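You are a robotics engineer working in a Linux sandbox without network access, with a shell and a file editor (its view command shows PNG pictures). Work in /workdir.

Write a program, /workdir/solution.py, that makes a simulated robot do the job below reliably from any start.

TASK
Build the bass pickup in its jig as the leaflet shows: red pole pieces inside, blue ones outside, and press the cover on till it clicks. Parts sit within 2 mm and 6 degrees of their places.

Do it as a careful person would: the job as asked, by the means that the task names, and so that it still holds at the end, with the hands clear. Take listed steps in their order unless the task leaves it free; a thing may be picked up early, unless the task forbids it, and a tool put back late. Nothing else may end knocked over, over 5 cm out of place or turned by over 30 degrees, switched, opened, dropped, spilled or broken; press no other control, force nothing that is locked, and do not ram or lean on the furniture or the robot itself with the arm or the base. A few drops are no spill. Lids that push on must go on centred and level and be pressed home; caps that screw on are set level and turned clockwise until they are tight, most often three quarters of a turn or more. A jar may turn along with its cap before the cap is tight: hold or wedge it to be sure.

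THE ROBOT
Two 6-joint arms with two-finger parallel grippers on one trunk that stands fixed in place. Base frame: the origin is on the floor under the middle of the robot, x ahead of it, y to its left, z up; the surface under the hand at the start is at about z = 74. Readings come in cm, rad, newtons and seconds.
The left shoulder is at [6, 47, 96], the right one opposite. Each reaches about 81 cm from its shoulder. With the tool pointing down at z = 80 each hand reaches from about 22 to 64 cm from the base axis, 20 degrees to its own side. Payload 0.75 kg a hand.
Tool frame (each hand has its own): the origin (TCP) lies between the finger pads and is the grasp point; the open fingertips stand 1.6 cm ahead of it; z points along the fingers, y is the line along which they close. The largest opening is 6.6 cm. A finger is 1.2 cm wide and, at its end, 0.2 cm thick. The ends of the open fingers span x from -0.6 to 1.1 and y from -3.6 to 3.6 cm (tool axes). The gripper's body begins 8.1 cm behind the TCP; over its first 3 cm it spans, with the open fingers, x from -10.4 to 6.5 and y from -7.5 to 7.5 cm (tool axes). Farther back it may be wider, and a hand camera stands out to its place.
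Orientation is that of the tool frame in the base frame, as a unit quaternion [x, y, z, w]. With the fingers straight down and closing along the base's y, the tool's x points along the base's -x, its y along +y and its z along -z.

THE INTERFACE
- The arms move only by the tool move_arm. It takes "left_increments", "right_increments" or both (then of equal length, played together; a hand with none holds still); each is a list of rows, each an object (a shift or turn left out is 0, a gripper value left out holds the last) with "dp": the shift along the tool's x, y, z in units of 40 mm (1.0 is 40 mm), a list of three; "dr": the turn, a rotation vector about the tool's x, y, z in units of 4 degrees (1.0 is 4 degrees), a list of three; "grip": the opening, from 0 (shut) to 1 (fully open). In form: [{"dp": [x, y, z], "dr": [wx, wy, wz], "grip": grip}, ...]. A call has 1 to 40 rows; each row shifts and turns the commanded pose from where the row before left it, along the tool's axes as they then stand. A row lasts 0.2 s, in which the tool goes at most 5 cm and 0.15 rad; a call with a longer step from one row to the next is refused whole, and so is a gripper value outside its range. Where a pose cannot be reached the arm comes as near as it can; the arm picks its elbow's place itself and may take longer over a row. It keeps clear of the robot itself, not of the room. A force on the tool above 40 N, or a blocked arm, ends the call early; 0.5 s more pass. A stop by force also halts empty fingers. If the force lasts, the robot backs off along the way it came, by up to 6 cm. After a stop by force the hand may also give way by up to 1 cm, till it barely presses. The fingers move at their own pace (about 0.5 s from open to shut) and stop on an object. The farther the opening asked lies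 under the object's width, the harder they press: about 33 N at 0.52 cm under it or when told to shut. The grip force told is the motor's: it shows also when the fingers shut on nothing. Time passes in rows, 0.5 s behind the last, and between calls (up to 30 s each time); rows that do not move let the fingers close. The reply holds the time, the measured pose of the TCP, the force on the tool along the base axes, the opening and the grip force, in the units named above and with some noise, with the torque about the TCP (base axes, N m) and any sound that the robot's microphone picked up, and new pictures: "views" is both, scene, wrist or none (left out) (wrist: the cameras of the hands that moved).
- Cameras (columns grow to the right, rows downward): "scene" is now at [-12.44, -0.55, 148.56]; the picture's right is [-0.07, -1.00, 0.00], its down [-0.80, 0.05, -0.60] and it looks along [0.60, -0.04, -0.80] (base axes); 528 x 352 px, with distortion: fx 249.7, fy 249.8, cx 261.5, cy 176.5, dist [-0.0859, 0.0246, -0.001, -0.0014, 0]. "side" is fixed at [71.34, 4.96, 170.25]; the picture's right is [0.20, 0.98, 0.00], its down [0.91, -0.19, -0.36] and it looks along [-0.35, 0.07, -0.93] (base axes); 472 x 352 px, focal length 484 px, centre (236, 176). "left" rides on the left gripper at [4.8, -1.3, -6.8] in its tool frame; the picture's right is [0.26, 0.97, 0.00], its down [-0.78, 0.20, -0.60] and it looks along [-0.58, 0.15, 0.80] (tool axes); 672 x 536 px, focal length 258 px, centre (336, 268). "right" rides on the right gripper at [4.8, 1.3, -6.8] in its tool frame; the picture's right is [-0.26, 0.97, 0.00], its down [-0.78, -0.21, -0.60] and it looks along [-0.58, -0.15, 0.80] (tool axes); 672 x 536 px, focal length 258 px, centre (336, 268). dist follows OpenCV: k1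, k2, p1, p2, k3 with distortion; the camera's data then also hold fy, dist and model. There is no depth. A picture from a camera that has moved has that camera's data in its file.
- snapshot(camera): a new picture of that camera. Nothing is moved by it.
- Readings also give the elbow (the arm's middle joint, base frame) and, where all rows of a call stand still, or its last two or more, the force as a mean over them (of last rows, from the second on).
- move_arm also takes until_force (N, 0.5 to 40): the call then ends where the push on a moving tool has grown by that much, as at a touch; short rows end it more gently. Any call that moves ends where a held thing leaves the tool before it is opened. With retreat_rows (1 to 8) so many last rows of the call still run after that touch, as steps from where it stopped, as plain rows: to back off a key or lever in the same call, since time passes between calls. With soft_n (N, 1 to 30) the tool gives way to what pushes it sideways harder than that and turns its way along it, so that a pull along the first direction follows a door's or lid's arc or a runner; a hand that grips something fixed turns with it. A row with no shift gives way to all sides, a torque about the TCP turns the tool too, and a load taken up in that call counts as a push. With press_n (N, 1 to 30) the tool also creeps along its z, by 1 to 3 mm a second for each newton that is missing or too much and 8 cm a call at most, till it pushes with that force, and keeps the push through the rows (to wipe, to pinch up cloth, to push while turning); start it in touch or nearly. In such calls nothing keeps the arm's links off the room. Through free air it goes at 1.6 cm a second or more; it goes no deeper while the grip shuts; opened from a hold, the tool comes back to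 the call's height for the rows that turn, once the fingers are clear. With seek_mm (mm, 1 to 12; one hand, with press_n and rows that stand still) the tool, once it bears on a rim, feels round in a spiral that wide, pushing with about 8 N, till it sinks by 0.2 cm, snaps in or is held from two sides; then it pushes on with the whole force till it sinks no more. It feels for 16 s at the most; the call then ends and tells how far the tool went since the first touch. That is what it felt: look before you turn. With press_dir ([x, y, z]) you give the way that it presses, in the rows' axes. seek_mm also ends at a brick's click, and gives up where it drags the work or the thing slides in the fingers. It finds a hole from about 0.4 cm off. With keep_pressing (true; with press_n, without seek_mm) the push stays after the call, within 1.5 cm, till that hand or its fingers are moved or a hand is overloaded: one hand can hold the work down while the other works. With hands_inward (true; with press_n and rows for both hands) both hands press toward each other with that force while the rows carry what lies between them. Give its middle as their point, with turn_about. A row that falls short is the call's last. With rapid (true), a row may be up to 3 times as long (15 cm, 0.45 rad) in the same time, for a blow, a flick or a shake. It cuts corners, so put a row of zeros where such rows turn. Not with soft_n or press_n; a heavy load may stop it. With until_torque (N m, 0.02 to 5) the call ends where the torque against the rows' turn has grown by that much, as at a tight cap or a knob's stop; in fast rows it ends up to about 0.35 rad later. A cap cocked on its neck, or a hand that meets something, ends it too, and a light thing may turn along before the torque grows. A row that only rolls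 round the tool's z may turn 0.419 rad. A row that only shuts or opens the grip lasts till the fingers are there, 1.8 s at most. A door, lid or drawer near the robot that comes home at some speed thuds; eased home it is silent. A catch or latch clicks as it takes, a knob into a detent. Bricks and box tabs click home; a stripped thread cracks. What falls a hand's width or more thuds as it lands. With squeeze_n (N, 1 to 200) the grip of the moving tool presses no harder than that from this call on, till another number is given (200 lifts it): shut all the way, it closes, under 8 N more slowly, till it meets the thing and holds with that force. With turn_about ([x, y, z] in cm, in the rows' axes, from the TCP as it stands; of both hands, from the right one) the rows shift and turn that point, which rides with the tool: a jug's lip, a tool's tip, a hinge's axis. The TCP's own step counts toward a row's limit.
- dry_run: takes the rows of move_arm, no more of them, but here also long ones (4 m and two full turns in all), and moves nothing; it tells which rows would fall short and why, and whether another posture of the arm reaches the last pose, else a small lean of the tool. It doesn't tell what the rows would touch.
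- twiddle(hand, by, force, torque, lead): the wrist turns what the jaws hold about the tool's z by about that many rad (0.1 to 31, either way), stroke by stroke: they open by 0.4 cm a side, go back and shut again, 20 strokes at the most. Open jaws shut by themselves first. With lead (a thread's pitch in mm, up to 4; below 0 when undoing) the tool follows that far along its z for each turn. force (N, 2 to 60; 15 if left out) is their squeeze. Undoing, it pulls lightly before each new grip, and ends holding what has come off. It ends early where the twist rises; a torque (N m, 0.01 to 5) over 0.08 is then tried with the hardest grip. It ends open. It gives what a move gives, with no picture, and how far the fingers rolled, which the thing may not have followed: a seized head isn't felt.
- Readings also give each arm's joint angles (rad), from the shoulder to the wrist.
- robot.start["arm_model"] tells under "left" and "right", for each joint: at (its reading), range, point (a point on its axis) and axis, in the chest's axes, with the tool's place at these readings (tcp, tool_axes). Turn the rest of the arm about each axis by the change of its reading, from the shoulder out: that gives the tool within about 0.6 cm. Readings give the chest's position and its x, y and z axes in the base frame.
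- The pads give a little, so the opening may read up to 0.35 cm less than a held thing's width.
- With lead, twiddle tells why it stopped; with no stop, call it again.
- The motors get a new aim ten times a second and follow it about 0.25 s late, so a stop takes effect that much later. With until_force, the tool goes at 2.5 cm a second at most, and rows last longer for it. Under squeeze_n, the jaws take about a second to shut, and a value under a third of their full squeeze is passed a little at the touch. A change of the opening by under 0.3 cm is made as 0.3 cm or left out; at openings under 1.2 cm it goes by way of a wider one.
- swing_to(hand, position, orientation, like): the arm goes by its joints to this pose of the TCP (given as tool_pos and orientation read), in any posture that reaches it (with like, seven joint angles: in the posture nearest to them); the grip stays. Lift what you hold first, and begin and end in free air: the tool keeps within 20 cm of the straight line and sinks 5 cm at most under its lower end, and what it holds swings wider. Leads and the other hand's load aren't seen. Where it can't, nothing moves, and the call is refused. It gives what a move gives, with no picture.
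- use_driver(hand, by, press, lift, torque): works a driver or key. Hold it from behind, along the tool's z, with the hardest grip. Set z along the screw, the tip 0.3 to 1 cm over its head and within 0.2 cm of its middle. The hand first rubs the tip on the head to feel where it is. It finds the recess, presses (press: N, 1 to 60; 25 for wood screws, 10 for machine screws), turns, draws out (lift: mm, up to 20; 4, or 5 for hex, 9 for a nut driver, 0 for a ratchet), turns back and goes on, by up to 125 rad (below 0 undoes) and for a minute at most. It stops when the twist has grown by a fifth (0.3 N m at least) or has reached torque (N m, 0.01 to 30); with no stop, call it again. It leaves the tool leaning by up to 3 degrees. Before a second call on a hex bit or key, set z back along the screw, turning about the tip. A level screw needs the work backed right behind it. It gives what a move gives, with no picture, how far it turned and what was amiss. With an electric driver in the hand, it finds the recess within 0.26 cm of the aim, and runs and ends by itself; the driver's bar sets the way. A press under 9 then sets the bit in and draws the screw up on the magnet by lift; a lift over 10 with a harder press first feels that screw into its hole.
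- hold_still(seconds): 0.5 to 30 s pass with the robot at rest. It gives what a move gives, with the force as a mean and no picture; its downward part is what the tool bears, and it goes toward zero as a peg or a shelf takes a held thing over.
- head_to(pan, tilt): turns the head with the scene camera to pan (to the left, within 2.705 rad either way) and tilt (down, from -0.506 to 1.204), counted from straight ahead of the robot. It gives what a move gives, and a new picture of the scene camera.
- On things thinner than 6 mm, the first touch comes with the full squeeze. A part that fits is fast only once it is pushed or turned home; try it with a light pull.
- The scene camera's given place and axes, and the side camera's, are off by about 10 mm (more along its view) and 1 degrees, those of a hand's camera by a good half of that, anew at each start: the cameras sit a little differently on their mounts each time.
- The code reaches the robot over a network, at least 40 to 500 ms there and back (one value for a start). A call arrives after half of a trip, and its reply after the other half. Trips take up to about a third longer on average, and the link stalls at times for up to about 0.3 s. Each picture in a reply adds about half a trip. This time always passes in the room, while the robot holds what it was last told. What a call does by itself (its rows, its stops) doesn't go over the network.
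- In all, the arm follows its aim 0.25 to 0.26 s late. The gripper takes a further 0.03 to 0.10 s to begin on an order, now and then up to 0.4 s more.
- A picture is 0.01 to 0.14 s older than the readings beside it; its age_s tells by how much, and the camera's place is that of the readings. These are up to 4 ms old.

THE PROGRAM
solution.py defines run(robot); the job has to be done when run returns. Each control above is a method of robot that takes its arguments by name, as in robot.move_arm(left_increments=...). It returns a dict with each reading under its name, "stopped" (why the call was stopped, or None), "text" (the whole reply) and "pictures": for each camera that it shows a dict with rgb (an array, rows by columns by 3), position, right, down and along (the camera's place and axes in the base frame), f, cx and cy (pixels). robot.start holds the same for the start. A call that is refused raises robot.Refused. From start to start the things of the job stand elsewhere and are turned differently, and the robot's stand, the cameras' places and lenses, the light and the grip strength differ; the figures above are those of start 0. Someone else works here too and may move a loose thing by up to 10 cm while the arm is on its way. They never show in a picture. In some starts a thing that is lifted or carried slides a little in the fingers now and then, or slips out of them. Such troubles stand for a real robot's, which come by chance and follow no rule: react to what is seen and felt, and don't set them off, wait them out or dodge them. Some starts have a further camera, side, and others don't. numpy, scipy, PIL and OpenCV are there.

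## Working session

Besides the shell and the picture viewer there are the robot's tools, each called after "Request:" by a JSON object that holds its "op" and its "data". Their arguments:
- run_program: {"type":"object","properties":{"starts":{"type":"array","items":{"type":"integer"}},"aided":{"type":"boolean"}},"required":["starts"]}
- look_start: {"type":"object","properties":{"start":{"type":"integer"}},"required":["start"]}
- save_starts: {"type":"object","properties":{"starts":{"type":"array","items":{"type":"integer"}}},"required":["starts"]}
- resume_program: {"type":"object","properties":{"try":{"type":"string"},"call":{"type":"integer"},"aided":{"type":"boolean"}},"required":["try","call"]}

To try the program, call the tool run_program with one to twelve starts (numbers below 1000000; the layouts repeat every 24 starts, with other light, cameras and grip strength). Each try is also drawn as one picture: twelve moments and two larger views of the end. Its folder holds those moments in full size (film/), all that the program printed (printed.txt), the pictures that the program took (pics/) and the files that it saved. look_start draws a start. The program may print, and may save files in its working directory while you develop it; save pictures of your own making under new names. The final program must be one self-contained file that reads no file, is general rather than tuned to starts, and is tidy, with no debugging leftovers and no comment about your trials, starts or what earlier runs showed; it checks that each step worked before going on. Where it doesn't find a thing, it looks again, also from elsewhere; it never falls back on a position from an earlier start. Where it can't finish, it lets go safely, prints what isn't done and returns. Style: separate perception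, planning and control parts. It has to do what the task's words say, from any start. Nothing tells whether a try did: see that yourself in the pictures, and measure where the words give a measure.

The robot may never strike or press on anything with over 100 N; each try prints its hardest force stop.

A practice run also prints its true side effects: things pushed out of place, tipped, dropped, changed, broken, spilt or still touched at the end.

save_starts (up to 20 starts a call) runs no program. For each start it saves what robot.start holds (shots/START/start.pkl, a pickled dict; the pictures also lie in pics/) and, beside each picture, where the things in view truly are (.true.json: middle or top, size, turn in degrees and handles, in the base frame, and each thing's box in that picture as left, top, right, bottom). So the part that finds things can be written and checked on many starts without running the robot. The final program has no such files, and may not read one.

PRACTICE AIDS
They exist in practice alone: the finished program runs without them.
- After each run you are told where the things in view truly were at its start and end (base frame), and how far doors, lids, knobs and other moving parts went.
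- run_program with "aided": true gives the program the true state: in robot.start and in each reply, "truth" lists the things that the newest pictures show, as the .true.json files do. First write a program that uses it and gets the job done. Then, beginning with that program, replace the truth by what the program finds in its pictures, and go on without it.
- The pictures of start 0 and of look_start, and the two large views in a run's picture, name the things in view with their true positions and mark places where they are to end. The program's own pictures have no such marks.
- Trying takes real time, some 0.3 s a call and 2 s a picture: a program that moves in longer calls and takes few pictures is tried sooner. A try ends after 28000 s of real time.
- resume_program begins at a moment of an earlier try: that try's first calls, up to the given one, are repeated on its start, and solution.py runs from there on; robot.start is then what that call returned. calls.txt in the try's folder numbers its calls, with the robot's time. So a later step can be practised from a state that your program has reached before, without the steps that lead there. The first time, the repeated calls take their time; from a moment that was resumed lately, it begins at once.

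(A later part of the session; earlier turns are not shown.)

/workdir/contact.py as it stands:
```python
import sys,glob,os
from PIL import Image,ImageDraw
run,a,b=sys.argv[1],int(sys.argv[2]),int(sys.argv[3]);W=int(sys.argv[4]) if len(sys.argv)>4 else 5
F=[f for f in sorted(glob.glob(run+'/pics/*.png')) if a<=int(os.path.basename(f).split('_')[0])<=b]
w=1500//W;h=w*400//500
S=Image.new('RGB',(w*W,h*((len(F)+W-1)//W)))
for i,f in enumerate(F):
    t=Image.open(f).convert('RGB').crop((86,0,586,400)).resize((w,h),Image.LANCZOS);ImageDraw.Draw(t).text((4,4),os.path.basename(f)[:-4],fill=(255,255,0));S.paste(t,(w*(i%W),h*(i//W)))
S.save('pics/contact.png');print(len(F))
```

Request:
{"op": "run_program", "data": {"starts": [220,221,222,223,231,233,236,240,241,242]}}

```text
start 220: the program ran to its end; ended at 891 s after 613 calls; force stops 0; side effects: none; picture: runs/037_start220/film.png
truly, at the start (base frame, cm): cream coil middle [38.1, 12.5, 74.6], turned 164.0 degrees; black coil middle [53.2, -22.4, 74.6], turned 12.0 degrees; tall red pole piece middle [49.1, -8.3, 75.0], turned 124.0 degrees; tall red pole piece middle [66.5, 21.9, 75.0], turned -141.0 degrees; short blue pole piece middle [54.0, 30.2, 75.7], turned -73.0 degrees; short blue pole piece middle [50.8, 33.2, 74.9], turned 173.0 degrees; short blue pole piece middle [60.0, 29.9, 74.9], turned 15.0 degrees; short blue pole piece middle [36.8, 26.4, 74.9], turned 51.0 degrees; pickup cover middle [42.3, -15.8, 74.9], turned -82.0 degrees; pickup baseplate middle [52.0, 5.0, 76.0], turned -90.0 degrees
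truly, at the end (base frame, cm): cream coil middle [50.9, 5.0, 76.3], turned -90.0 degrees; black coil middle [53.1, 5.0, 76.3], turned 90.0 degrees; tall red pole piece middle [53.1, 4.0, 76.7], turned -124.0 degrees; tall red pole piece middle [50.9, 5.9, 76.7], turned -177.0 degrees; tall red pole piece middle [50.9, 4.0, 76.7], turned -64.0 degrees; tall red pole piece middle [53.1, 5.9, 76.7], turned 84.0 degrees; short blue pole piece middle [53.2, 7.8, 76.6], turned 31.0 degrees; short blue pole piece middle [53.1, 2.1, 76.6], turned -22.0 degrees; short blue pole piece middle [50.9, 2.1, 76.6], turned 46.0 degrees; short blue pole piece middle [50.9, 7.8, 76.6], turned -122.0 degrees; pickup cover middle [52.0, 5.0, 76.6], turned -90.0 degrees; red scrap tray middle [46.0, -56.8, 75.4], turned -90.0 degrees; thumb nut middle [45.7, -72.2, 88.2], turned -90.0 degrees; silver-topped valve middle [45.7, -77.6, 81.1], turned -90.0 degrees; valve cage middle [45.7, -80.0, 82.6], turned -90.0 degrees
The pickup is built and its cover has clicked home.

start 221: the program ran to its end; ended at 907 s after 547 calls; force stops 0; side effects: none; picture: runs/037_start221/film.png
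truly, at the start (base frame, cm): cream coil middle [44.6, -11.2, 74.6], turned -164.0 degrees; black coil middle [34.0, -24.6, 74.6], turned 143.0 degrees; tall red pole piece middle [38.4, 27.6, 75.0], turned 74.0 degrees; tall red pole piece middle [66.6, 23.7, 75.0], turned 6.0 degrees; tall red pole piece middle [60.0, 3.9, 75.0], turned -164.0 degrees; tall red pole piece middle [48.8, 29.9, 75.0], turned -87.0 degrees; short blue pole piece middle [54.4, -14.4, 74.9], turned -97.0 degrees; short blue pole piece middle [58.4, 19.0, 74.9], turned 106.0 degrees; short blue pole piece middle [60.1, 31.1, 74.9], turned -142.0 degrees; short blue pole piece middle [59.6, -5.7, 74.9], turned -72.0 degrees; pickup cover middle [53.6, -24.2, 74.9], turned 13.0 degrees; pickup baseplate middle [52.0, 0.0, 76.0], turned -90.0 degrees; pickup leaflet middle [76.1, -9.0, 87.3], turned -91.0 degrees
truly, at the end (base frame, cm): cream coil middle [50.9, 0.0, 76.3], turned -91.0 degrees; black coil middle [53.1, 0.0, 76.3], turned 89.0 degrees; tall red pole piece middle [53.1, -0.9, 76.7], turned -102.0 degrees; tall red pole piece middle [50.9, 1.0, 76.7], turned -69.0 degrees; tall red pole piece middle [50.9, -0.9, 76.7], turned -102.0 degrees; tall red pole piece middle [53.2, 1.0, 76.7], turned 78.0 degrees; short blue pole piece middle [53.1, -2.8, 76.6], turned -56.0 degrees; short blue pole piece middle [53.2, 2.9, 76.6], turned -179.0 degrees; short blue pole piece middle [50.9, 2.9, 76.6], turned -51.0 degrees; short blue pole piece middle [50.8, -2.8, 76.6], turned -131.0 degrees; pickup cover middle [52.0, 0.0, 76.6], turned 89.0 degrees; red scrap tray middle [46.0, -61.8, 75.4], turned -90.0 degrees; thumb nut middle [45.7, -77.2, 88.2], turned -90.0 degrees
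The pickup is built and its cover has clicked home.

start 222: the program ran to its end; ended at 919 s after 582 calls; force stops 0; side effects: none; picture: runs/037_start222/film.png
truly, at the start (base frame, cm): cream coil middle [44.1, -16.1, 74.6], turned 15.0 degrees; black coil middle [63.1, 27.8, 74.6], turned -53.0 degrees; tall red pole piece middle [49.6, 39.0, 75.0], turned -89.0 degrees; tall red pole piece middle [49.5, 35.2, 75.8], turned -56.0 degrees; tall red pole piece middle [52.0, -1.5, 75.0], turned -40.0 degrees; short blue pole piece middle [43.1, 16.5, 74.9], turned 130.0 degrees; short blue pole piece middle [34.7, 14.9, 74.9], turned 156.0 degrees; short blue pole piece middle [61.5, 11.5, 74.9], turned -134.0 degrees; short blue pole piece middle [40.7, -1.9, 74.9], turned -111.0 degrees; pickup cover middle [41.3, 5.3, 74.9], turned 152.0 degrees; pickup baseplate middle [52.0, 10.0, 76.0], turned -90.0 degrees
truly, at the end (base frame, cm): cream coil middle [50.9, 10.0, 76.3], turned 90.0 degrees; black coil middle [53.1, 10.0, 76.3], turned -90.0 degrees; tall red pole piece middle [53.1, 9.1, 76.7], turned 1.0 degrees; tall red pole piece middle [53.1, 11.0, 76.7], turned -14.0 degrees; tall red pole piece middle [50.9, 9.1, 76.7], turned 5.0 degrees; tall red pole piece middle [50.9, 11.0, 76.7], turned 5.0 degrees; short blue pole piece middle [53.1, 12.9, 76.6], turned -53.0 degrees; short blue pole piece middle [50.9, 12.9, 76.6], turned -146.0 degrees; short blue pole piece middle [50.9, 7.2, 76.6], turned 149.0 degrees; short blue pole piece middle [53.1, 7.2, 76.6], turned -80.0 degrees; pickup cover middle [52.0, 10.0, 76.6], turned 90.0 degrees; red scrap tray middle [46.0, -51.8, 75.4], turned -90.0 degrees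; thumb nut middle [45.7, -67.2, 88.2], turned -90.0 degrees; silver-topped valve middle [45.7, -72.6, 81.1], turned -90.0 degrees; valve cage middle [45.7, -75.0, 82.6], turned -90.0 degrees; silver-topped valve middle [45.7, -77.4, 81.1], turned -90.0 degrees
The pickup is built and its cover has clicked home.

start 223: the program ran to its end; ended at 851 s after 619 calls; force stops 0; side effects: none; picture: runs/037_start223/film.png
truly, at the start (base frame, cm): cream coil middle [61.5, 12.7, 74.6], turned -117.0 degrees; black coil middle [41.8, 12.1, 74.6], turned 48.0 degrees; tall red pole piece middle [40.5, 33.5, 75.0], turned -20.0 degrees; tall red pole piece middle [59.8, 3.2, 75.0], turned -77.0 degrees; tall red pole piece middle [35.5, 3.0, 75.0], turned 87.0 degrees; tall red pole piece middle [48.2, -1.1, 75.0], turned 112.0 degrees; short blue pole piece middle [42.8, 2.4, 74.9], turned -48.0 degrees; short blue pole piece middle [43.4, 21.1, 74.9], turned 51.0 degrees; short blue pole piece middle [52.9, -0.3, 74.9], turned 37.0 degrees; short blue pole piece middle [42.3, 26.4, 74.9], turned -128.0 degrees; pickup cover middle [42.3, -18.9, 74.9], turned -169.0 degrees; pickup baseplate middle [52.0, 10.0, 76.0], turned -90.0 degrees
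truly, at the end (base frame, cm): cream coil middle [50.9, 9.9, 76.3], turned -90.0 degrees; black coil middle [53.1, 10.0, 76.3], turned 90.0 degrees; tall red pole piece middle [53.1, 9.0, 76.7], turned 71.0 degrees; tall red pole piece middle [50.9, 9.0, 76.7], turned 0.0 degrees; tall red pole piece middle [53.1, 10.9, 76.7], turned -171.0 degrees; tall red pole piece middle [50.9, 10.9, 76.7], turned 80.0 degrees; short blue pole piece middle [50.9, 12.8, 76.6], turned -63.0 degrees; short blue pole piece middle [53.1, 12.8, 76.6], turned -128.0 degrees; short blue pole piece middle [50.9, 7.1, 76.6], turned 21.0 degrees; short blue pole piece middle [53.1, 7.1, 76.6], turned -22.0 degrees; pickup cover middle [52.0, 10.0, 76.6], turned 90.0 degrees; red scrap tray middle [46.0, -51.8, 75.4], turned -90.0 degrees; thumb nut middle [45.7, -67.2, 88.2], turned -90.0 degrees; silver-topped valve middle [45.7, -72.6, 81.1], turned -90.0 degrees; valve cage middle [45.7, -75.0, 82.6], turned -90.0 degrees; silver-topped valve middle [45.7, -77.4, 81.1], turned -90.0 degrees
The pickup is built and its cover has clicked home.

start 231: the program ran to its end; ended at 955 s after 679 calls; force stops 0; side effects: none; picture: runs/037_start231/film.png
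truly, at the start (base frame, cm): cream coil middle [45.6, -8.5, 74.6], turned -57.0 degrees; black coil middle [66.8, 18.8, 74.6], turned -88.0 degrees; tall red pole piece middle [41.8, 34.7, 75.0], turned -65.0 degrees; tall red pole piece middle [63.8, 25.6, 75.0], turned -79.0 degrees; tall red pole piece middle [32.8, 18.2, 75.0], turned 38.0 degrees; tall red pole piece middle [41.7, 3.2, 75.0], turned 75.0 degrees; short blue pole piece middle [40.4, 14.4, 74.9], turned 41.0 degrees; short blue pole piece middle [64.3, 3.2, 74.9], turned -102.0 degrees; short blue pole piece middle [53.2, -9.6, 74.9], turned 161.0 degrees; short blue pole piece middle [63.7, 32.4, 74.9], turned -148.0 degrees; pickup cover middle [61.9, -30.5, 74.9], turned 173.0 degrees; pickup baseplate middle [57.0, 5.0, 76.0], turned -90.0 degrees
truly, at the end (base frame, cm): cream coil middle [55.9, 4.9, 76.3], turned -90.0 degrees; black coil middle [58.1, 4.9, 76.3], turned -90.0 degrees; tall red pole piece middle [58.2, 5.9, 76.7], turned 56.0 degrees; tall red pole piece middle [55.9, 5.9, 76.7], turned -79.0 degrees; tall red pole piece middle [55.9, 4.0, 76.7], turned -146.0 degrees; tall red pole piece middle [58.2, 4.0, 76.7], turned -167.0 degrees; short blue pole piece middle [58.1, 7.8, 76.6], turned 156.0 degrees; short blue pole piece middle [55.9, 2.1, 76.6], turned -144.0 degrees; short blue pole piece middle [58.2, 2.1, 76.6], turned -140.0 degrees; short blue pole piece middle [55.9, 7.8, 76.6], turned -147.0 degrees; pickup cover middle [57.0, 4.9, 76.6], turned -90.0 degrees; red scrap tray middle [51.0, -56.8, 75.4], turned -90.0 degrees; thumb nut middle [50.7, -72.2, 88.2], turned -90.0 degrees
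Trying again: the black coil slipped out of the fingers.
The pickup is built and its cover has clicked home.

start 233: the program ran to its end; ended at 1144 s after 583 calls; force stops 0; side effects: none; picture: runs/037_start233/film.png
truly, at the start (base frame, cm): cream coil middle [59.4, 18.1, 74.6], turned 86.0 degrees; black coil middle [57.3, -33.7, 74.6], turned -98.0 degrees; tall red pole piece middle [40.7, 10.7, 75.0], turned -80.0 degrees; tall red pole piece middle [36.7, -0.6, 75.0], turned -47.0 degrees; tall red pole piece middle [52.1, 25.6, 75.8], turned -153.0 degrees; tall red pole piece middle [51.9, -12.8, 75.0], turned -160.0 degrees; short blue pole piece middle [42.2, 21.3, 74.9], turned 127.0 degrees; short blue pole piece middle [60.3, 7.7, 74.9], turned -60.0 degrees; short blue pole piece middle [44.2, -5.6, 74.9], turned -178.0 degrees; short blue pole piece middle [47.8, 27.0, 74.5], turned 175.0 degrees; pickup cover middle [45.4, -21.4, 74.9], turned -145.0 degrees; pickup baseplate middle [52.0, 0.0, 76.0], turned -90.0 degrees
truly, at the end (base frame, cm): cream coil middle [50.8, 0.0, 76.3], turned 90.0 degrees; black coil middle [53.0, 0.0, 76.3], turned -90.0 degrees; tall red pole piece middle [53.0, 0.9, 76.7], turned 56.0 degrees; tall red pole piece middle [50.8, 0.9, 76.7], turned 13.0 degrees; tall red pole piece middle [50.8, -1.0, 76.7], turned -104.0 degrees; tall red pole piece middle [53.0, -1.0, 76.7], turned -55.0 degrees; short blue pole piece middle [50.8, 2.8, 76.6], turned -44.0 degrees; short blue pole piece middle [50.8, -2.9, 76.6], turned 56.0 degrees; pickup cover middle [51.9, 0.0, 76.6], turned 90.0 degrees; red scrap tray middle [46.0, -61.8, 75.4], turned -90.0 degrees; thumb nut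 middle [45.7, -77.2, 88.2], turned -90.0 degrees
Trying again: no black coil is in reach.
The pickup is built and its cover has clicked home.

start 236: the program ran to its end; ended at 966 s after 672 calls; force stops 0; side effects: none; picture: runs/037_start236/film.png
truly, at the start (base frame, cm): cream coil middle [55.7, -15.4, 74.6], turned 10.0 degrees; black coil middle [38.0, -0.3, 74.6], turned 7.0 degrees; tall red pole piece middle [43.1, 5.5, 75.0], turned -90.0 degrees; tall red pole piece middle [45.3, 0.3, 75.0], turned -21.0 degrees; tall red pole piece middle [48.7, -9.1, 75.0], turned -104.0 degrees; tall red pole piece middle [67.0, 26.5, 75.0], turned -58.0 degrees; short blue pole piece middle [49.3, 3.0, 74.9], turned 41.0 degrees; short blue pole piece middle [34.6, 5.0, 74.9], turned -87.0 degrees; short blue pole piece middle [47.7, 24.9, 74.9], turned -81.0 degrees; short blue pole piece middle [51.6, -10.1, 74.9], turned 82.0 degrees; pickup cover middle [52.5, -26.2, 74.9], turned 52.0 degrees; pickup baseplate middle [57.0, 0.0, 76.0], turned -90.0 degrees
truly, at the end (base frame, cm): cream coil middle [55.9, -0.1, 76.3], turned -90.0 degrees; black coil middle [58.1, -0.1, 76.3], turned -89.0 degrees; tall red pole piece middle [58.1, 0.9, 76.7], turned -13.0 degrees; tall red pole piece middle [58.1, -1.0, 76.7], turned 39.0 degrees; tall red pole piece middle [55.9, -1.0, 76.7], turned -13.0 degrees; tall red pole piece middle [55.9, 0.9, 76.7], turned -57.0 degrees; short blue pole piece middle [58.1, 2.8, 76.6], turned 80.0 degrees; short blue pole piece middle [55.9, -2.9, 76.6], turned -157.0 degrees; short blue pole piece middle [55.9, 2.8, 76.6], turned 69.0 degrees; short blue pole piece middle [58.2, -2.9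, 76.6], turned 172.0 degrees; pickup cover middle [57.0, 0.0, 76.6], turned -90.0 degrees; red scrap tray middle [51.0, -61.8, 75.4], turned -90.0 degrees; thumb nut middle [50.7, -77.2, 88.2], turned -90.0 degrees
The pickup is built and its cover has clicked home.

start 240: the program ran to its end; ended at 1112 s after 648 calls; force stops 0; side effects: none; picture: runs/037_start240/film.png
truly, at the start (base frame, cm): cream coil middle [40.3, -12.1, 74.6], turned 0.0 degrees; black coil middle [44.7, -20.4, 74.6], turned -53.0 degrees; tall red pole piece middle [41.1, 5.2, 75.0], turned 100.0 degrees; tall red pole piece middle [38.1, 12.2, 75.0], turned -32.0 degrees; tall red pole piece middle [47.2, -1.2, 75.0], turned 26.0 degrees; tall red pole piece middle [41.4, -0.5, 75.0], turned -176.0 degrees; short blue pole piece middle [44.1, 4.0, 74.9], turned 104.0 degrees; short blue pole piece middle [49.9, 45.8, 74.9], turned -130.0 degrees; short blue pole piece middle [59.4, 14.1, 74.9], turned -76.0 degrees; short blue pole piece middle [41.1, 17.0, 74.9], turned 55.0 degrees; pickup cover middle [54.5, -17.5, 74.9], turned -110.0 degrees; pickup baseplate middle [52.0, 10.0, 76.0], turned -90.0 degrees; pickup leaflet middle [72.6, 16.3, 87.3], turned -91.0 degrees
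truly, at the end (base frame, cm): cream coil middle [50.9, 9.9, 76.3], turned 90.0 degrees; black coil middle [53.1, 9.9, 76.3], turned 90.0 degrees; tall red pole piece middle [53.1, 10.9, 76.7], turned -169.0 degrees; tall red pole piece middle [50.9, 10.9, 76.7], turned 58.0 degrees; tall red pole piece middle [50.9, 9.0, 76.7], turned 11.0 degrees; tall red pole piece middle [53.1, 9.0, 76.7], turned -162.0 degrees; short blue pole piece middle [53.1, 12.8, 76.6], turned 122.0 degrees; short blue pole piece middle [50.9, 12.8, 76.6], turned -69.0 degrees; short blue pole piece middle [50.9, 7.1, 76.6], turned -91.0 degrees; short blue pole piece middle [53.1, 7.1, 76.6], turned 161.0 degrees; pickup cover middle [52.0, 10.0, 76.6], turned -90.0 degrees; red scrap tray middle [46.0, -51.8, 75.4], turned -90.0 degrees; thumb nut middle [45.7, -67.2, 88.2], turned -90.0 degrees; silver-topped valve middle [45.7, -72.6, 81.1], turned -90.0 degrees; valve cage middle [45.7, -75.0, 82.6], turned -90.0 degrees; silver-topped valve middle [45.7, -77.4, 81.1], turned -90.0 degrees
Trying again: the black coil is not where it was.
The pickup is built and its cover has clicked home.

start 241: the program ran to its end; ended at 869 s after 576 calls; force stops 0; side effects: none; picture: runs/037_start241/film.png
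truly, at the start (base frame, cm): cream coil middle [57.0, -5.4, 74.6], turned -166.0 degrees; black coil middle [42.7, 5.3, 74.6], turned -32.0 degrees; tall red pole piece middle [46.0, 26.8, 75.0], turned 119.0 degrees; tall red pole piece middle [59.0, 13.8, 75.0], turned 132.0 degrees; tall red pole piece middle [62.4, 14.9, 75.0], turned 92.0 degrees; tall red pole piece middle [42.4, 15.2, 75.0], turned 145.0 degrees; short blue pole piece middle [29.3, 10.3, 74.9], turned -142.0 degrees; short blue pole piece middle [42.6, 42.7, 74.9], turned -43.0 degrees; short blue pole piece middle [36.0, 16.2, 74.9], turned -151.0 degrees; short blue pole piece middle [59.6, 27.6, 74.9], turned -18.0 degrees; pickup cover middle [52.4, -18.7, 74.9], turned -110.0 degrees; pickup baseplate middle [52.0, 10.0, 76.0], turned -90.0 degrees
truly, at the end (base frame, cm): cream coil middle [50.9, 10.0, 76.3], turned -91.0 degrees; black coil middle [53.1, 10.0, 76.3], turned 90.0 degrees; tall red pole piece middle [53.1, 9.1, 76.7], turned 31.0 degrees; tall red pole piece middle [50.9, 10.9, 76.7], turned 87.0 degrees; tall red pole piece middle [50.9, 9.1, 76.7], turned 2.0 degrees; tall red pole piece middle [53.1, 10.9, 76.7], turned -110.0 degrees; short blue pole piece middle [53.1, 7.1, 76.6], turned -36.0 degrees; short blue pole piece middle [50.9, 12.8, 76.6], turned 11.0 degrees; short blue pole piece middle [53.2, 12.8, 76.6], turned -59.0 degrees; short blue pole piece middle [50.8, 7.1, 76.6], turned 11.0 degrees; pickup cover middle [52.0, 10.0, 76.6], turned -91.0 degrees; red scrap tray middle [46.0, -51.8, 75.4], turned -90.0 degrees; thumb nut middle [45.7, -67.2, 88.2], turned -90.0 degrees; silver-topped valve middle [45.7, -72.6, 81.1], turned -90.0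 degrees; valve cage middle [45.7, -75.0, 82.6], turned -90.0 degrees; silver-topped valve middle [45.7, -77.4, 81.1], turned -90.0 degrees
The pickup is built and its cover has clicked home.

start 242: the program ran to its end; ended at 917 s after 581 calls; force stops 0; side effects: none; picture: runs/037_start242/film.png
truly, at the start (base frame, cm): cream coil middle [49.9, -14.4, 74.6], turned -158.0 degrees; black coil middle [59.8, -1.1, 74.6], turned -161.0 degrees; tall red pole piece middle [48.0, 38.9, 75.0], turned -142.0 degrees; tall red pole piece middle [41.7, 19.2, 75.0], turned -132.0 degrees; tall red pole piece middle [39.4, -4.6, 75.0], turned -121.0 degrees; tall red pole piece middle [54.3, 44.2, 75.0], turned -37.0 degrees; short blue pole piece middle [56.1, 25.5, 74.9], turned -94.0 degrees; short blue pole piece middle [63.4, 6.5, 74.9], turned 73.0 degrees; short blue pole piece middle [33.3, 27.9, 74.9], turned -39.0 degrees; short blue pole piece middle [65.5, 15.1, 74.9], turned 94.0 degrees; pickup cover middle [55.4, -30.7, 74.9], turned 24.0 degrees; pickup baseplate middle [52.0, 10.0, 76.0], turned -90.0 degrees
truly, at the end (base frame, cm): cream coil middle [50.9, 9.9, 76.3], turned 90.0 degrees; black coil middle [53.1, 9.9, 76.3], turned 90.0 degrees; tall red pole piece middle [53.2, 9.0, 76.7], turned -54.0 degrees; tall red pole piece middle [50.9, 10.9, 76.7], turned -54.0 degrees; tall red pole piece middle [50.9, 9.0, 76.7], turned -122.0 degrees; tall red pole piece middle [53.2, 10.9, 76.7], turned 146.0 degrees; short blue pole piece middle [53.1, 7.1, 76.6], turned -4.0 degrees; short blue pole piece middle [50.9, 7.1, 76.6], turned 137.0 degrees; short blue pole piece middle [53.2, 12.8, 76.6], turned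 56.0 degrees; short blue pole piece middle [50.9, 12.8, 76.6], turned 147.0 degrees; pickup cover middle [52.0, 9.9, 76.6], turned -90.0 degrees; red scrap tray middle [46.0, -51.8, 75.4], turned -90.0 degrees; silver-topped valve middle [45.7, -72.6, 81.1], turned -90.0 degrees; valve cage middle [45.7, -75.0, 82.6], turned -90.0 degrees; silver-topped valve middle [45.7, -77.4, 81.1], turned -90.0 degrees; amplifier chassis middle [47.9, -75.0, 81.3], turned -90.0 degrees
The pickup is built and its cover has clicked home.
```

```bash
cd /workdir
for k in 231 233 240; do ls runs/037_start$k/pics/*.png | xargs -n1 basename | sed 's/.png//' | sed -n 23,62p | tr '\n' ' '; echo; done; python3 contact.py runs/037_start231 78 205 6
```

```text
058_right 061_right 064_right 066_right 069_right 073_left 075_left 098_left 117_left 119_left 139_left 143_left 145_left 160_left 174_left 176_left 186_left 199_left 203_left 207_right 209_right 219_right 233_left 236_left 248_left 268_left 272_left 274_left 277_left 297_left 313_left 317_left 319_left 321_left 335_left 361_left 365_left 369_left 371_left 385_left 
061_right 063_right 066_right 070_right 074_left 076_left 079_left 081_left 084_left 086_left 089_left 091_left 094_left 096_left 100_left 104_left 106_left 109_left 112_right 115_right 132_right 152_right 156_right 160_left 162_left 180_left 186_left 191_left 193_left 195_left 211_left 228_left 232_left 236_right 238_right 255_right 282_right 286_right 290_left 292_left 
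067_right 069_right 073_right 077_left 081_right 083_right 098_right 116_left 118_left 122_right 124_right 141_right 161_left 163_left 173_left 200_left 204_left 208_right 210_right 226_right 243_left 245_left 260_left 278_left 283_left 285_left 287_left 303_left 321_left 326_left 328_left 330_left 347_left 362_left 366_left 368_left 371_left 383_left 404_left 408_left 
12
```

View /workdir/pics/contact.png

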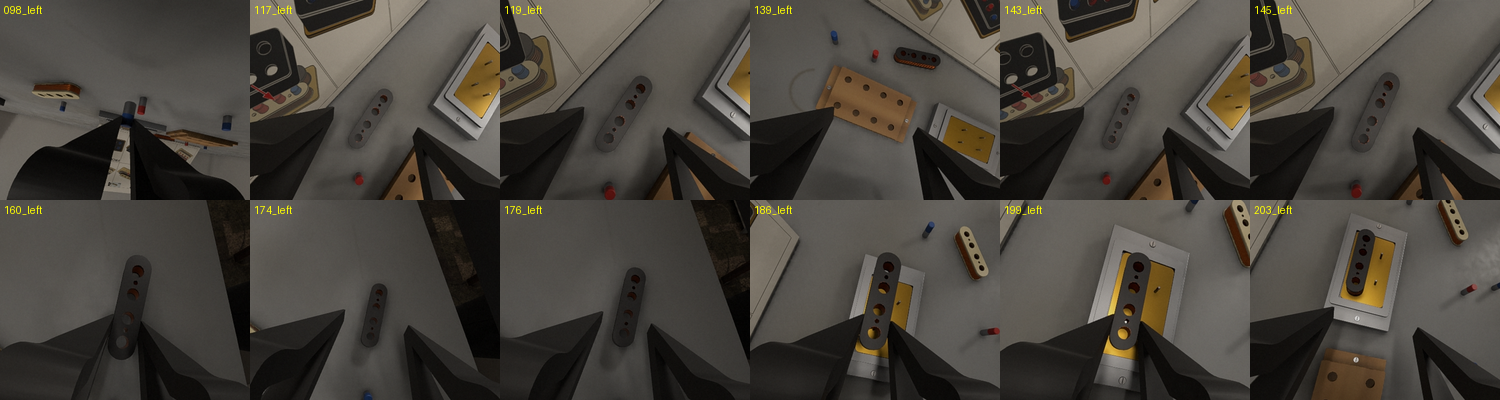

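```bash
cd /workdir && cmp solution.py solution_final_c.py && echo same && wc -l solution.py && python3 endsheet.py 037; ls runs/037_start233/ runs/037_start233/pics | tail -20; cat runs/037_start233/printed.txt | tail -30
```

```text
same
2375 solution.py
507_right.json
507_right.png
510_right.json
510_right.png
529_right.json
529_right.png
551_right.json
551_right.png
555_right.json
555_right.png
557_right.json
557_right.png
559_right.json
559_right.png
570_right.json
570_right.png
606_right.json
606_right.png
610_right.json
610_right.png
Trying again: no black coil is in reach.
The pickup is built and its cover has clicked home.
```

```bash
cd /workdir && for s in 220 221 222 223 231 233 236 240 241 242; do echo "== $s"; cat runs/037_start$s/printed.txt | tail -8; done; cat endsheet.py
```

```text
== 220
The pickup is built and its cover has clicked home.
== 221
The pickup is built and its cover has clicked home.
== 222
The pickup is built and its cover has clicked home.
== 223
The pickup is built and its cover has clicked home.
== 231
Trying again: the black coil slipped out of the fingers.
The pickup is built and its cover has clicked home.
== 233
Trying again: no black coil is in reach.
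The pickup is built and its cover has clicked home.
== 236
The pickup is built and its cover has clicked home.
== 240
Trying again: the black coil is not where it was.
The pickup is built and its cover has clicked home.
== 241
The pickup is built and its cover has clicked home.
== 242
The pickup is built and its cover has clicked home.
import sys,glob,json,os
import numpy as np
from PIL import Image,ImageDraw
# crop of the last hand picture round the jig, for each run of a batch
runs=sorted(glob.glob(f'runs/{sys.argv[1]}_start*'))
J={15:(57,5)}
tiles=[]
for r in runs:
    p=sorted(glob.glob(r+'/pics/*.png'),key=lambda s:int(os.path.basename(s).split('_')[0]))[-1]
    im=Image.open(p).convert('RGB'); a=np.asarray(im).astype(float)
    red=(a[...,0]>1.5*a[...,1]+10)&(a[...,0]>1.3*a[...,2]); blue=(a[...,2]>1.35*a[...,0]+10)&(a[...,2]>1.1*a[...,1])
    from scipy.ndimage import gaussian_filter as g
    c=json.load(open(p[:-4]+'.json'))
    s=g(red*1.0,14)*g(blue*1.0,14)
    # only below the horizon and near the jig
    yy,xx=np.mgrid[:a.shape[0],:a.shape[1]]
    ray=((xx-c['cx'])/c['f'])[...,None]*np.array(c['right'])+((yy-c['cy'])/c['f'])[...,None]*np.array(c['down'])+np.array(c['along'])
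    P=np.array(c['position'])+ray*((77.5-c['position'][2])/np.minimum(ray[...,2:],-1e-3))
    s*= (abs(P[...,0]-53)<8)&(abs(P[...,1]-4)<14)
    y,x=np.unravel_index(s.argmax(),s.shape)
    t=im.crop((x-90,y-70,x+90,y+70)).resize((360,280),Image.LANCZOS)
    ImageDraw.Draw(t).text((4,4),r.split('_')[-1],fill=(255,255,0)); tiles.append(t)
W=4;S=Image.new('RGB',(360*W,280*((len(tiles)+W-1)//W)))
for i,t in enumerate(tiles):S.paste(t,(360*(i%W),280*(i//W)))
S.save(f'pics/end_{sys.argv[1]}.png')
```

View /workdir/pics/end_037.png

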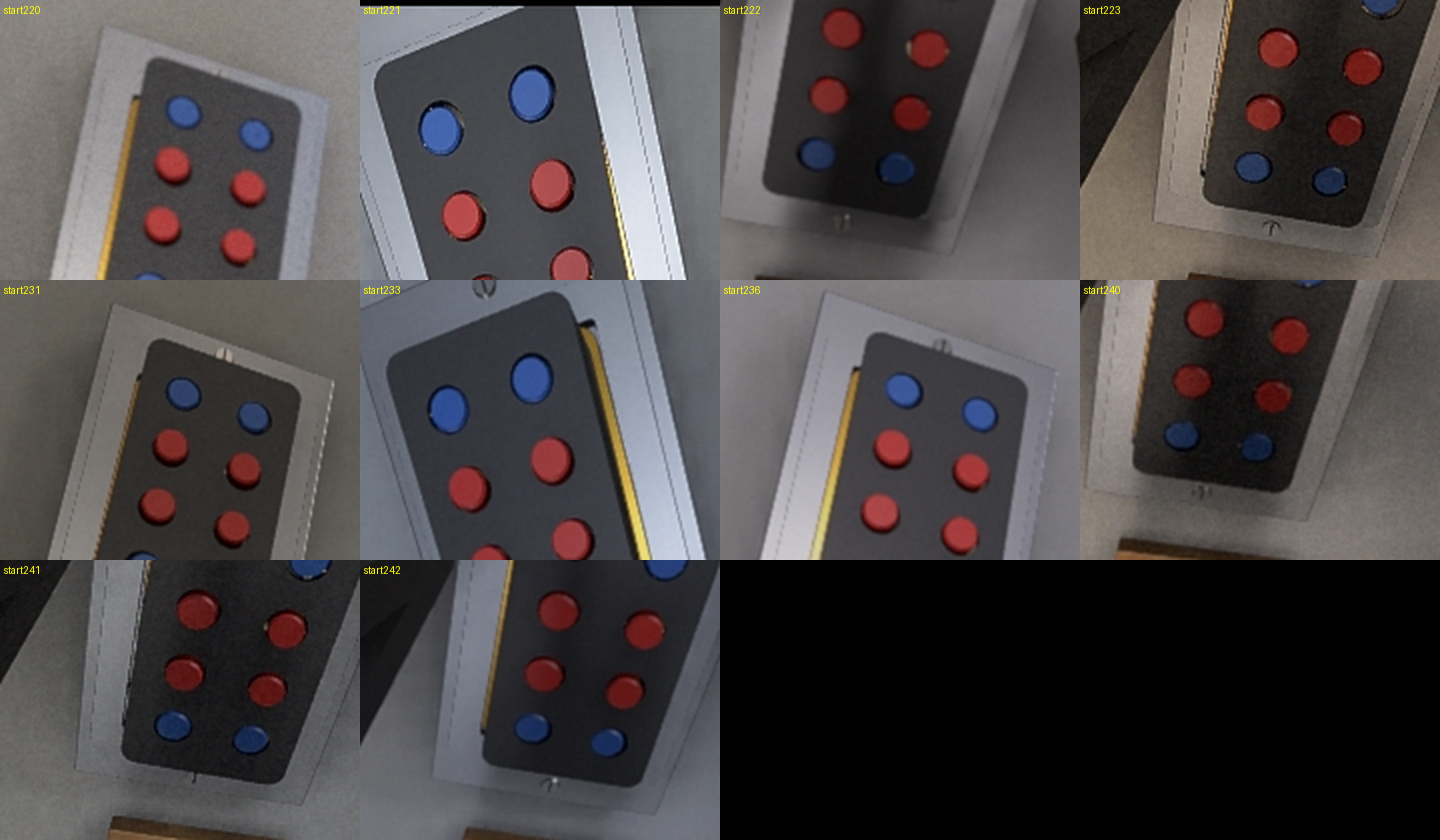

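```bash
cd /workdir && sed -e 's/x-90,y-70,x+90,y+70/x-170,y-190,x+170,y+190/; s/resize((360,280)/resize((340,380)/; s/W=4;S=Image.new(.RGB.,(360\*W,280\*/W=5;S=Image.new("RGB",(340*W,380*/; s/(360\*(i%W),280\*(i\/\/W))/(340*(i%W),380*(i\/\/W))/; s/pics\/end_/pics\/endwide_/' endsheet.py > endwide.py && python3 endwide.py 037 && ls runs/037_start233 runs/037_start233/film; python3 contact.py 037_start233 60 125 5 2>&1 | tail -3; cat contact.py
```

```text
runs/037_start233:
calls.txt
film
film.png
pics
printed.txt
solution.py

runs/037_start233/film:
00_0s.png
01_55s.png
02_86s.png
03_145s.png
04_187s.png
05_291s.png
06_370s.png
07_511s.png
08_631s.png
09_861s.png
10_1007s.png
11_1144s.png
    encoder.setimage(im.im, extents)
    ~~~~~~~~~~~~~~~~^^^^^^^^^^^^^^^^
ValueError: cannot write empty image
import sys,glob,os
from PIL import Image,ImageDraw
run,a,b=sys.argv[1],int(sys.argv[2]),int(sys.argv[3]);W=int(sys.argv[4]) if len(sys.argv)>4 else 5
F=[f for f in sorted(glob.glob(run+'/pics/*.png')) if a<=int(os.path.basename(f).split('_')[0])<=b]
w=1500//W;h=w*400//500
S=Image.new('RGB',(w*W,h*((len(F)+W-1)//W)))
for i,f in enumerate(F):
    t=Image.open(f).convert('RGB').crop((86,0,586,400)).resize((w,h),Image.LANCZOS);ImageDraw.Draw(t).text((4,4),os.path.basename(f)[:-4],fill=(255,255,0));S.paste(t,(w*(i%W),h*(i//W)))
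S.save('pics/contact.png');print(len(F))
```

View /workdir/pics/endwide_037.png

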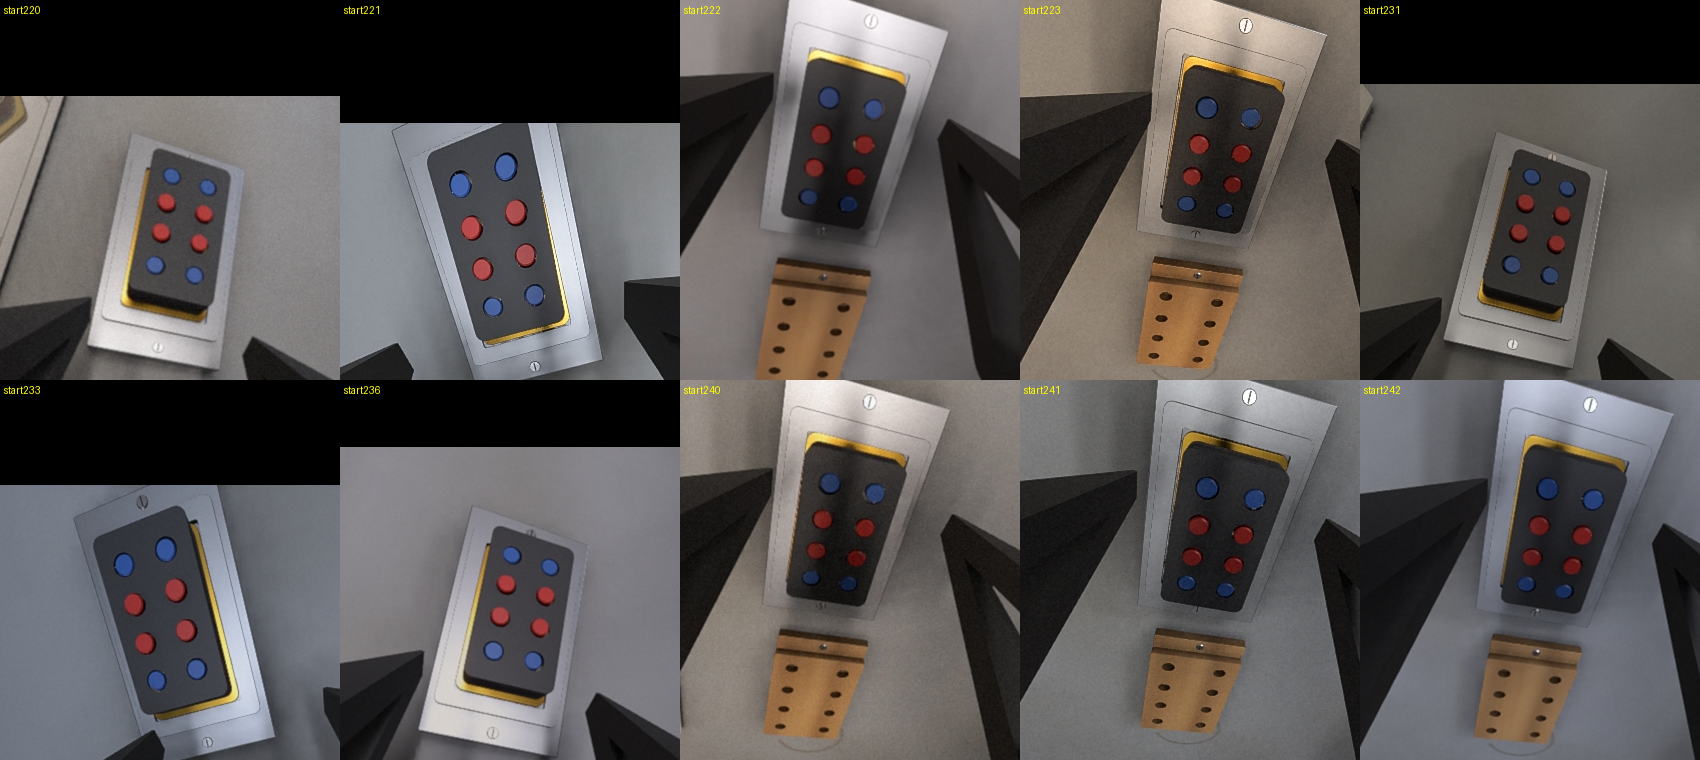

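```bash
cd /workdir && python3 contact.py runs/037_start233 55 135 5 && cp pics/contact.png pics/c233.png && python3 contact.py runs/037_start240 95 150 5 && cp pics/contact.png pics/c240.png; cmp runs/037_start233/solution.py solution.py && echo "tested file = final file"
```

```text
23
6
tested file = final file
```

View /workdir/pics/c233.png

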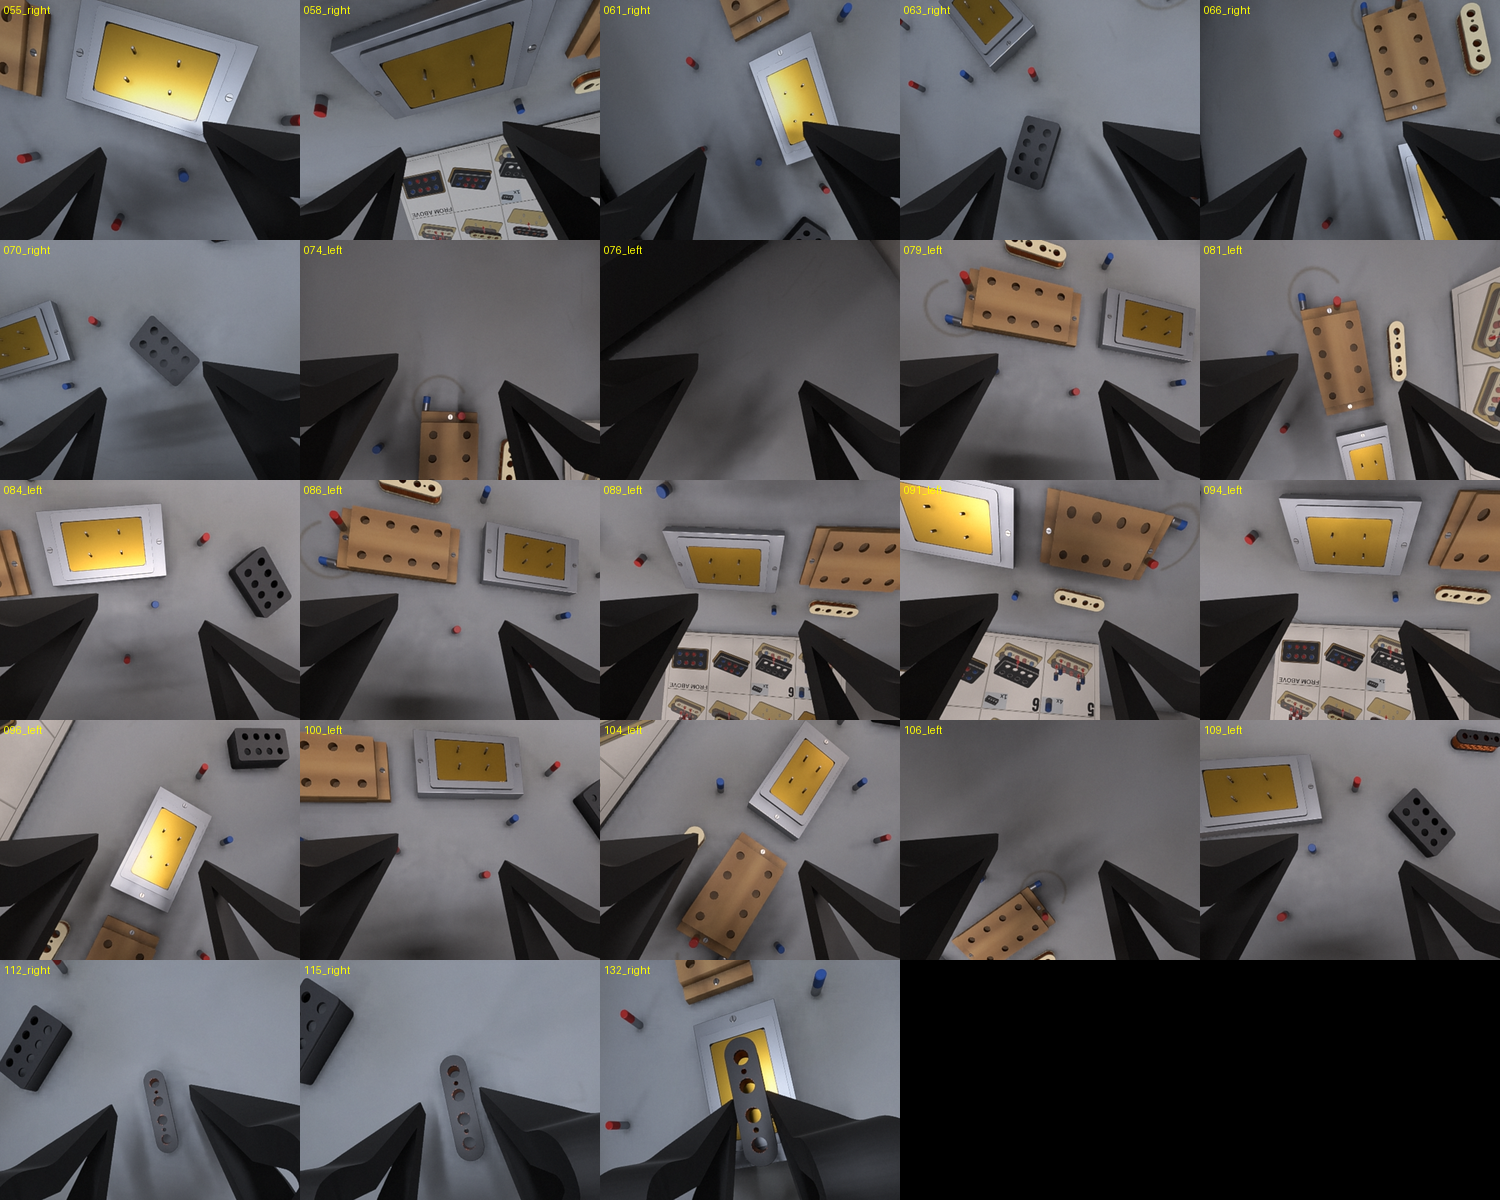

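View /workdir/pics/c240.png

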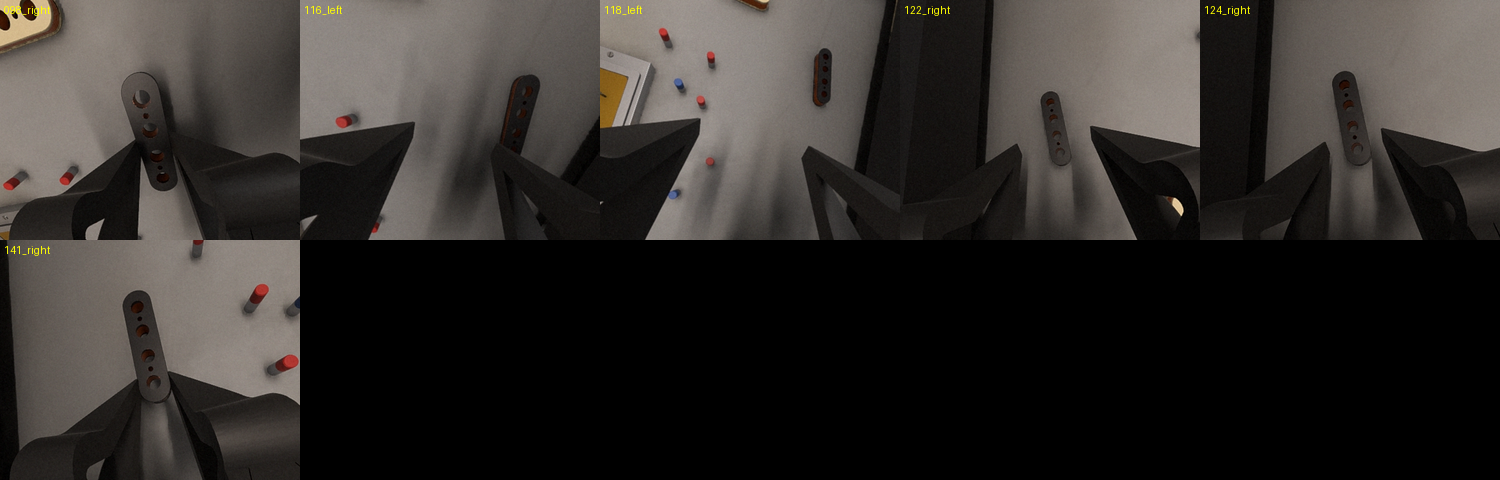

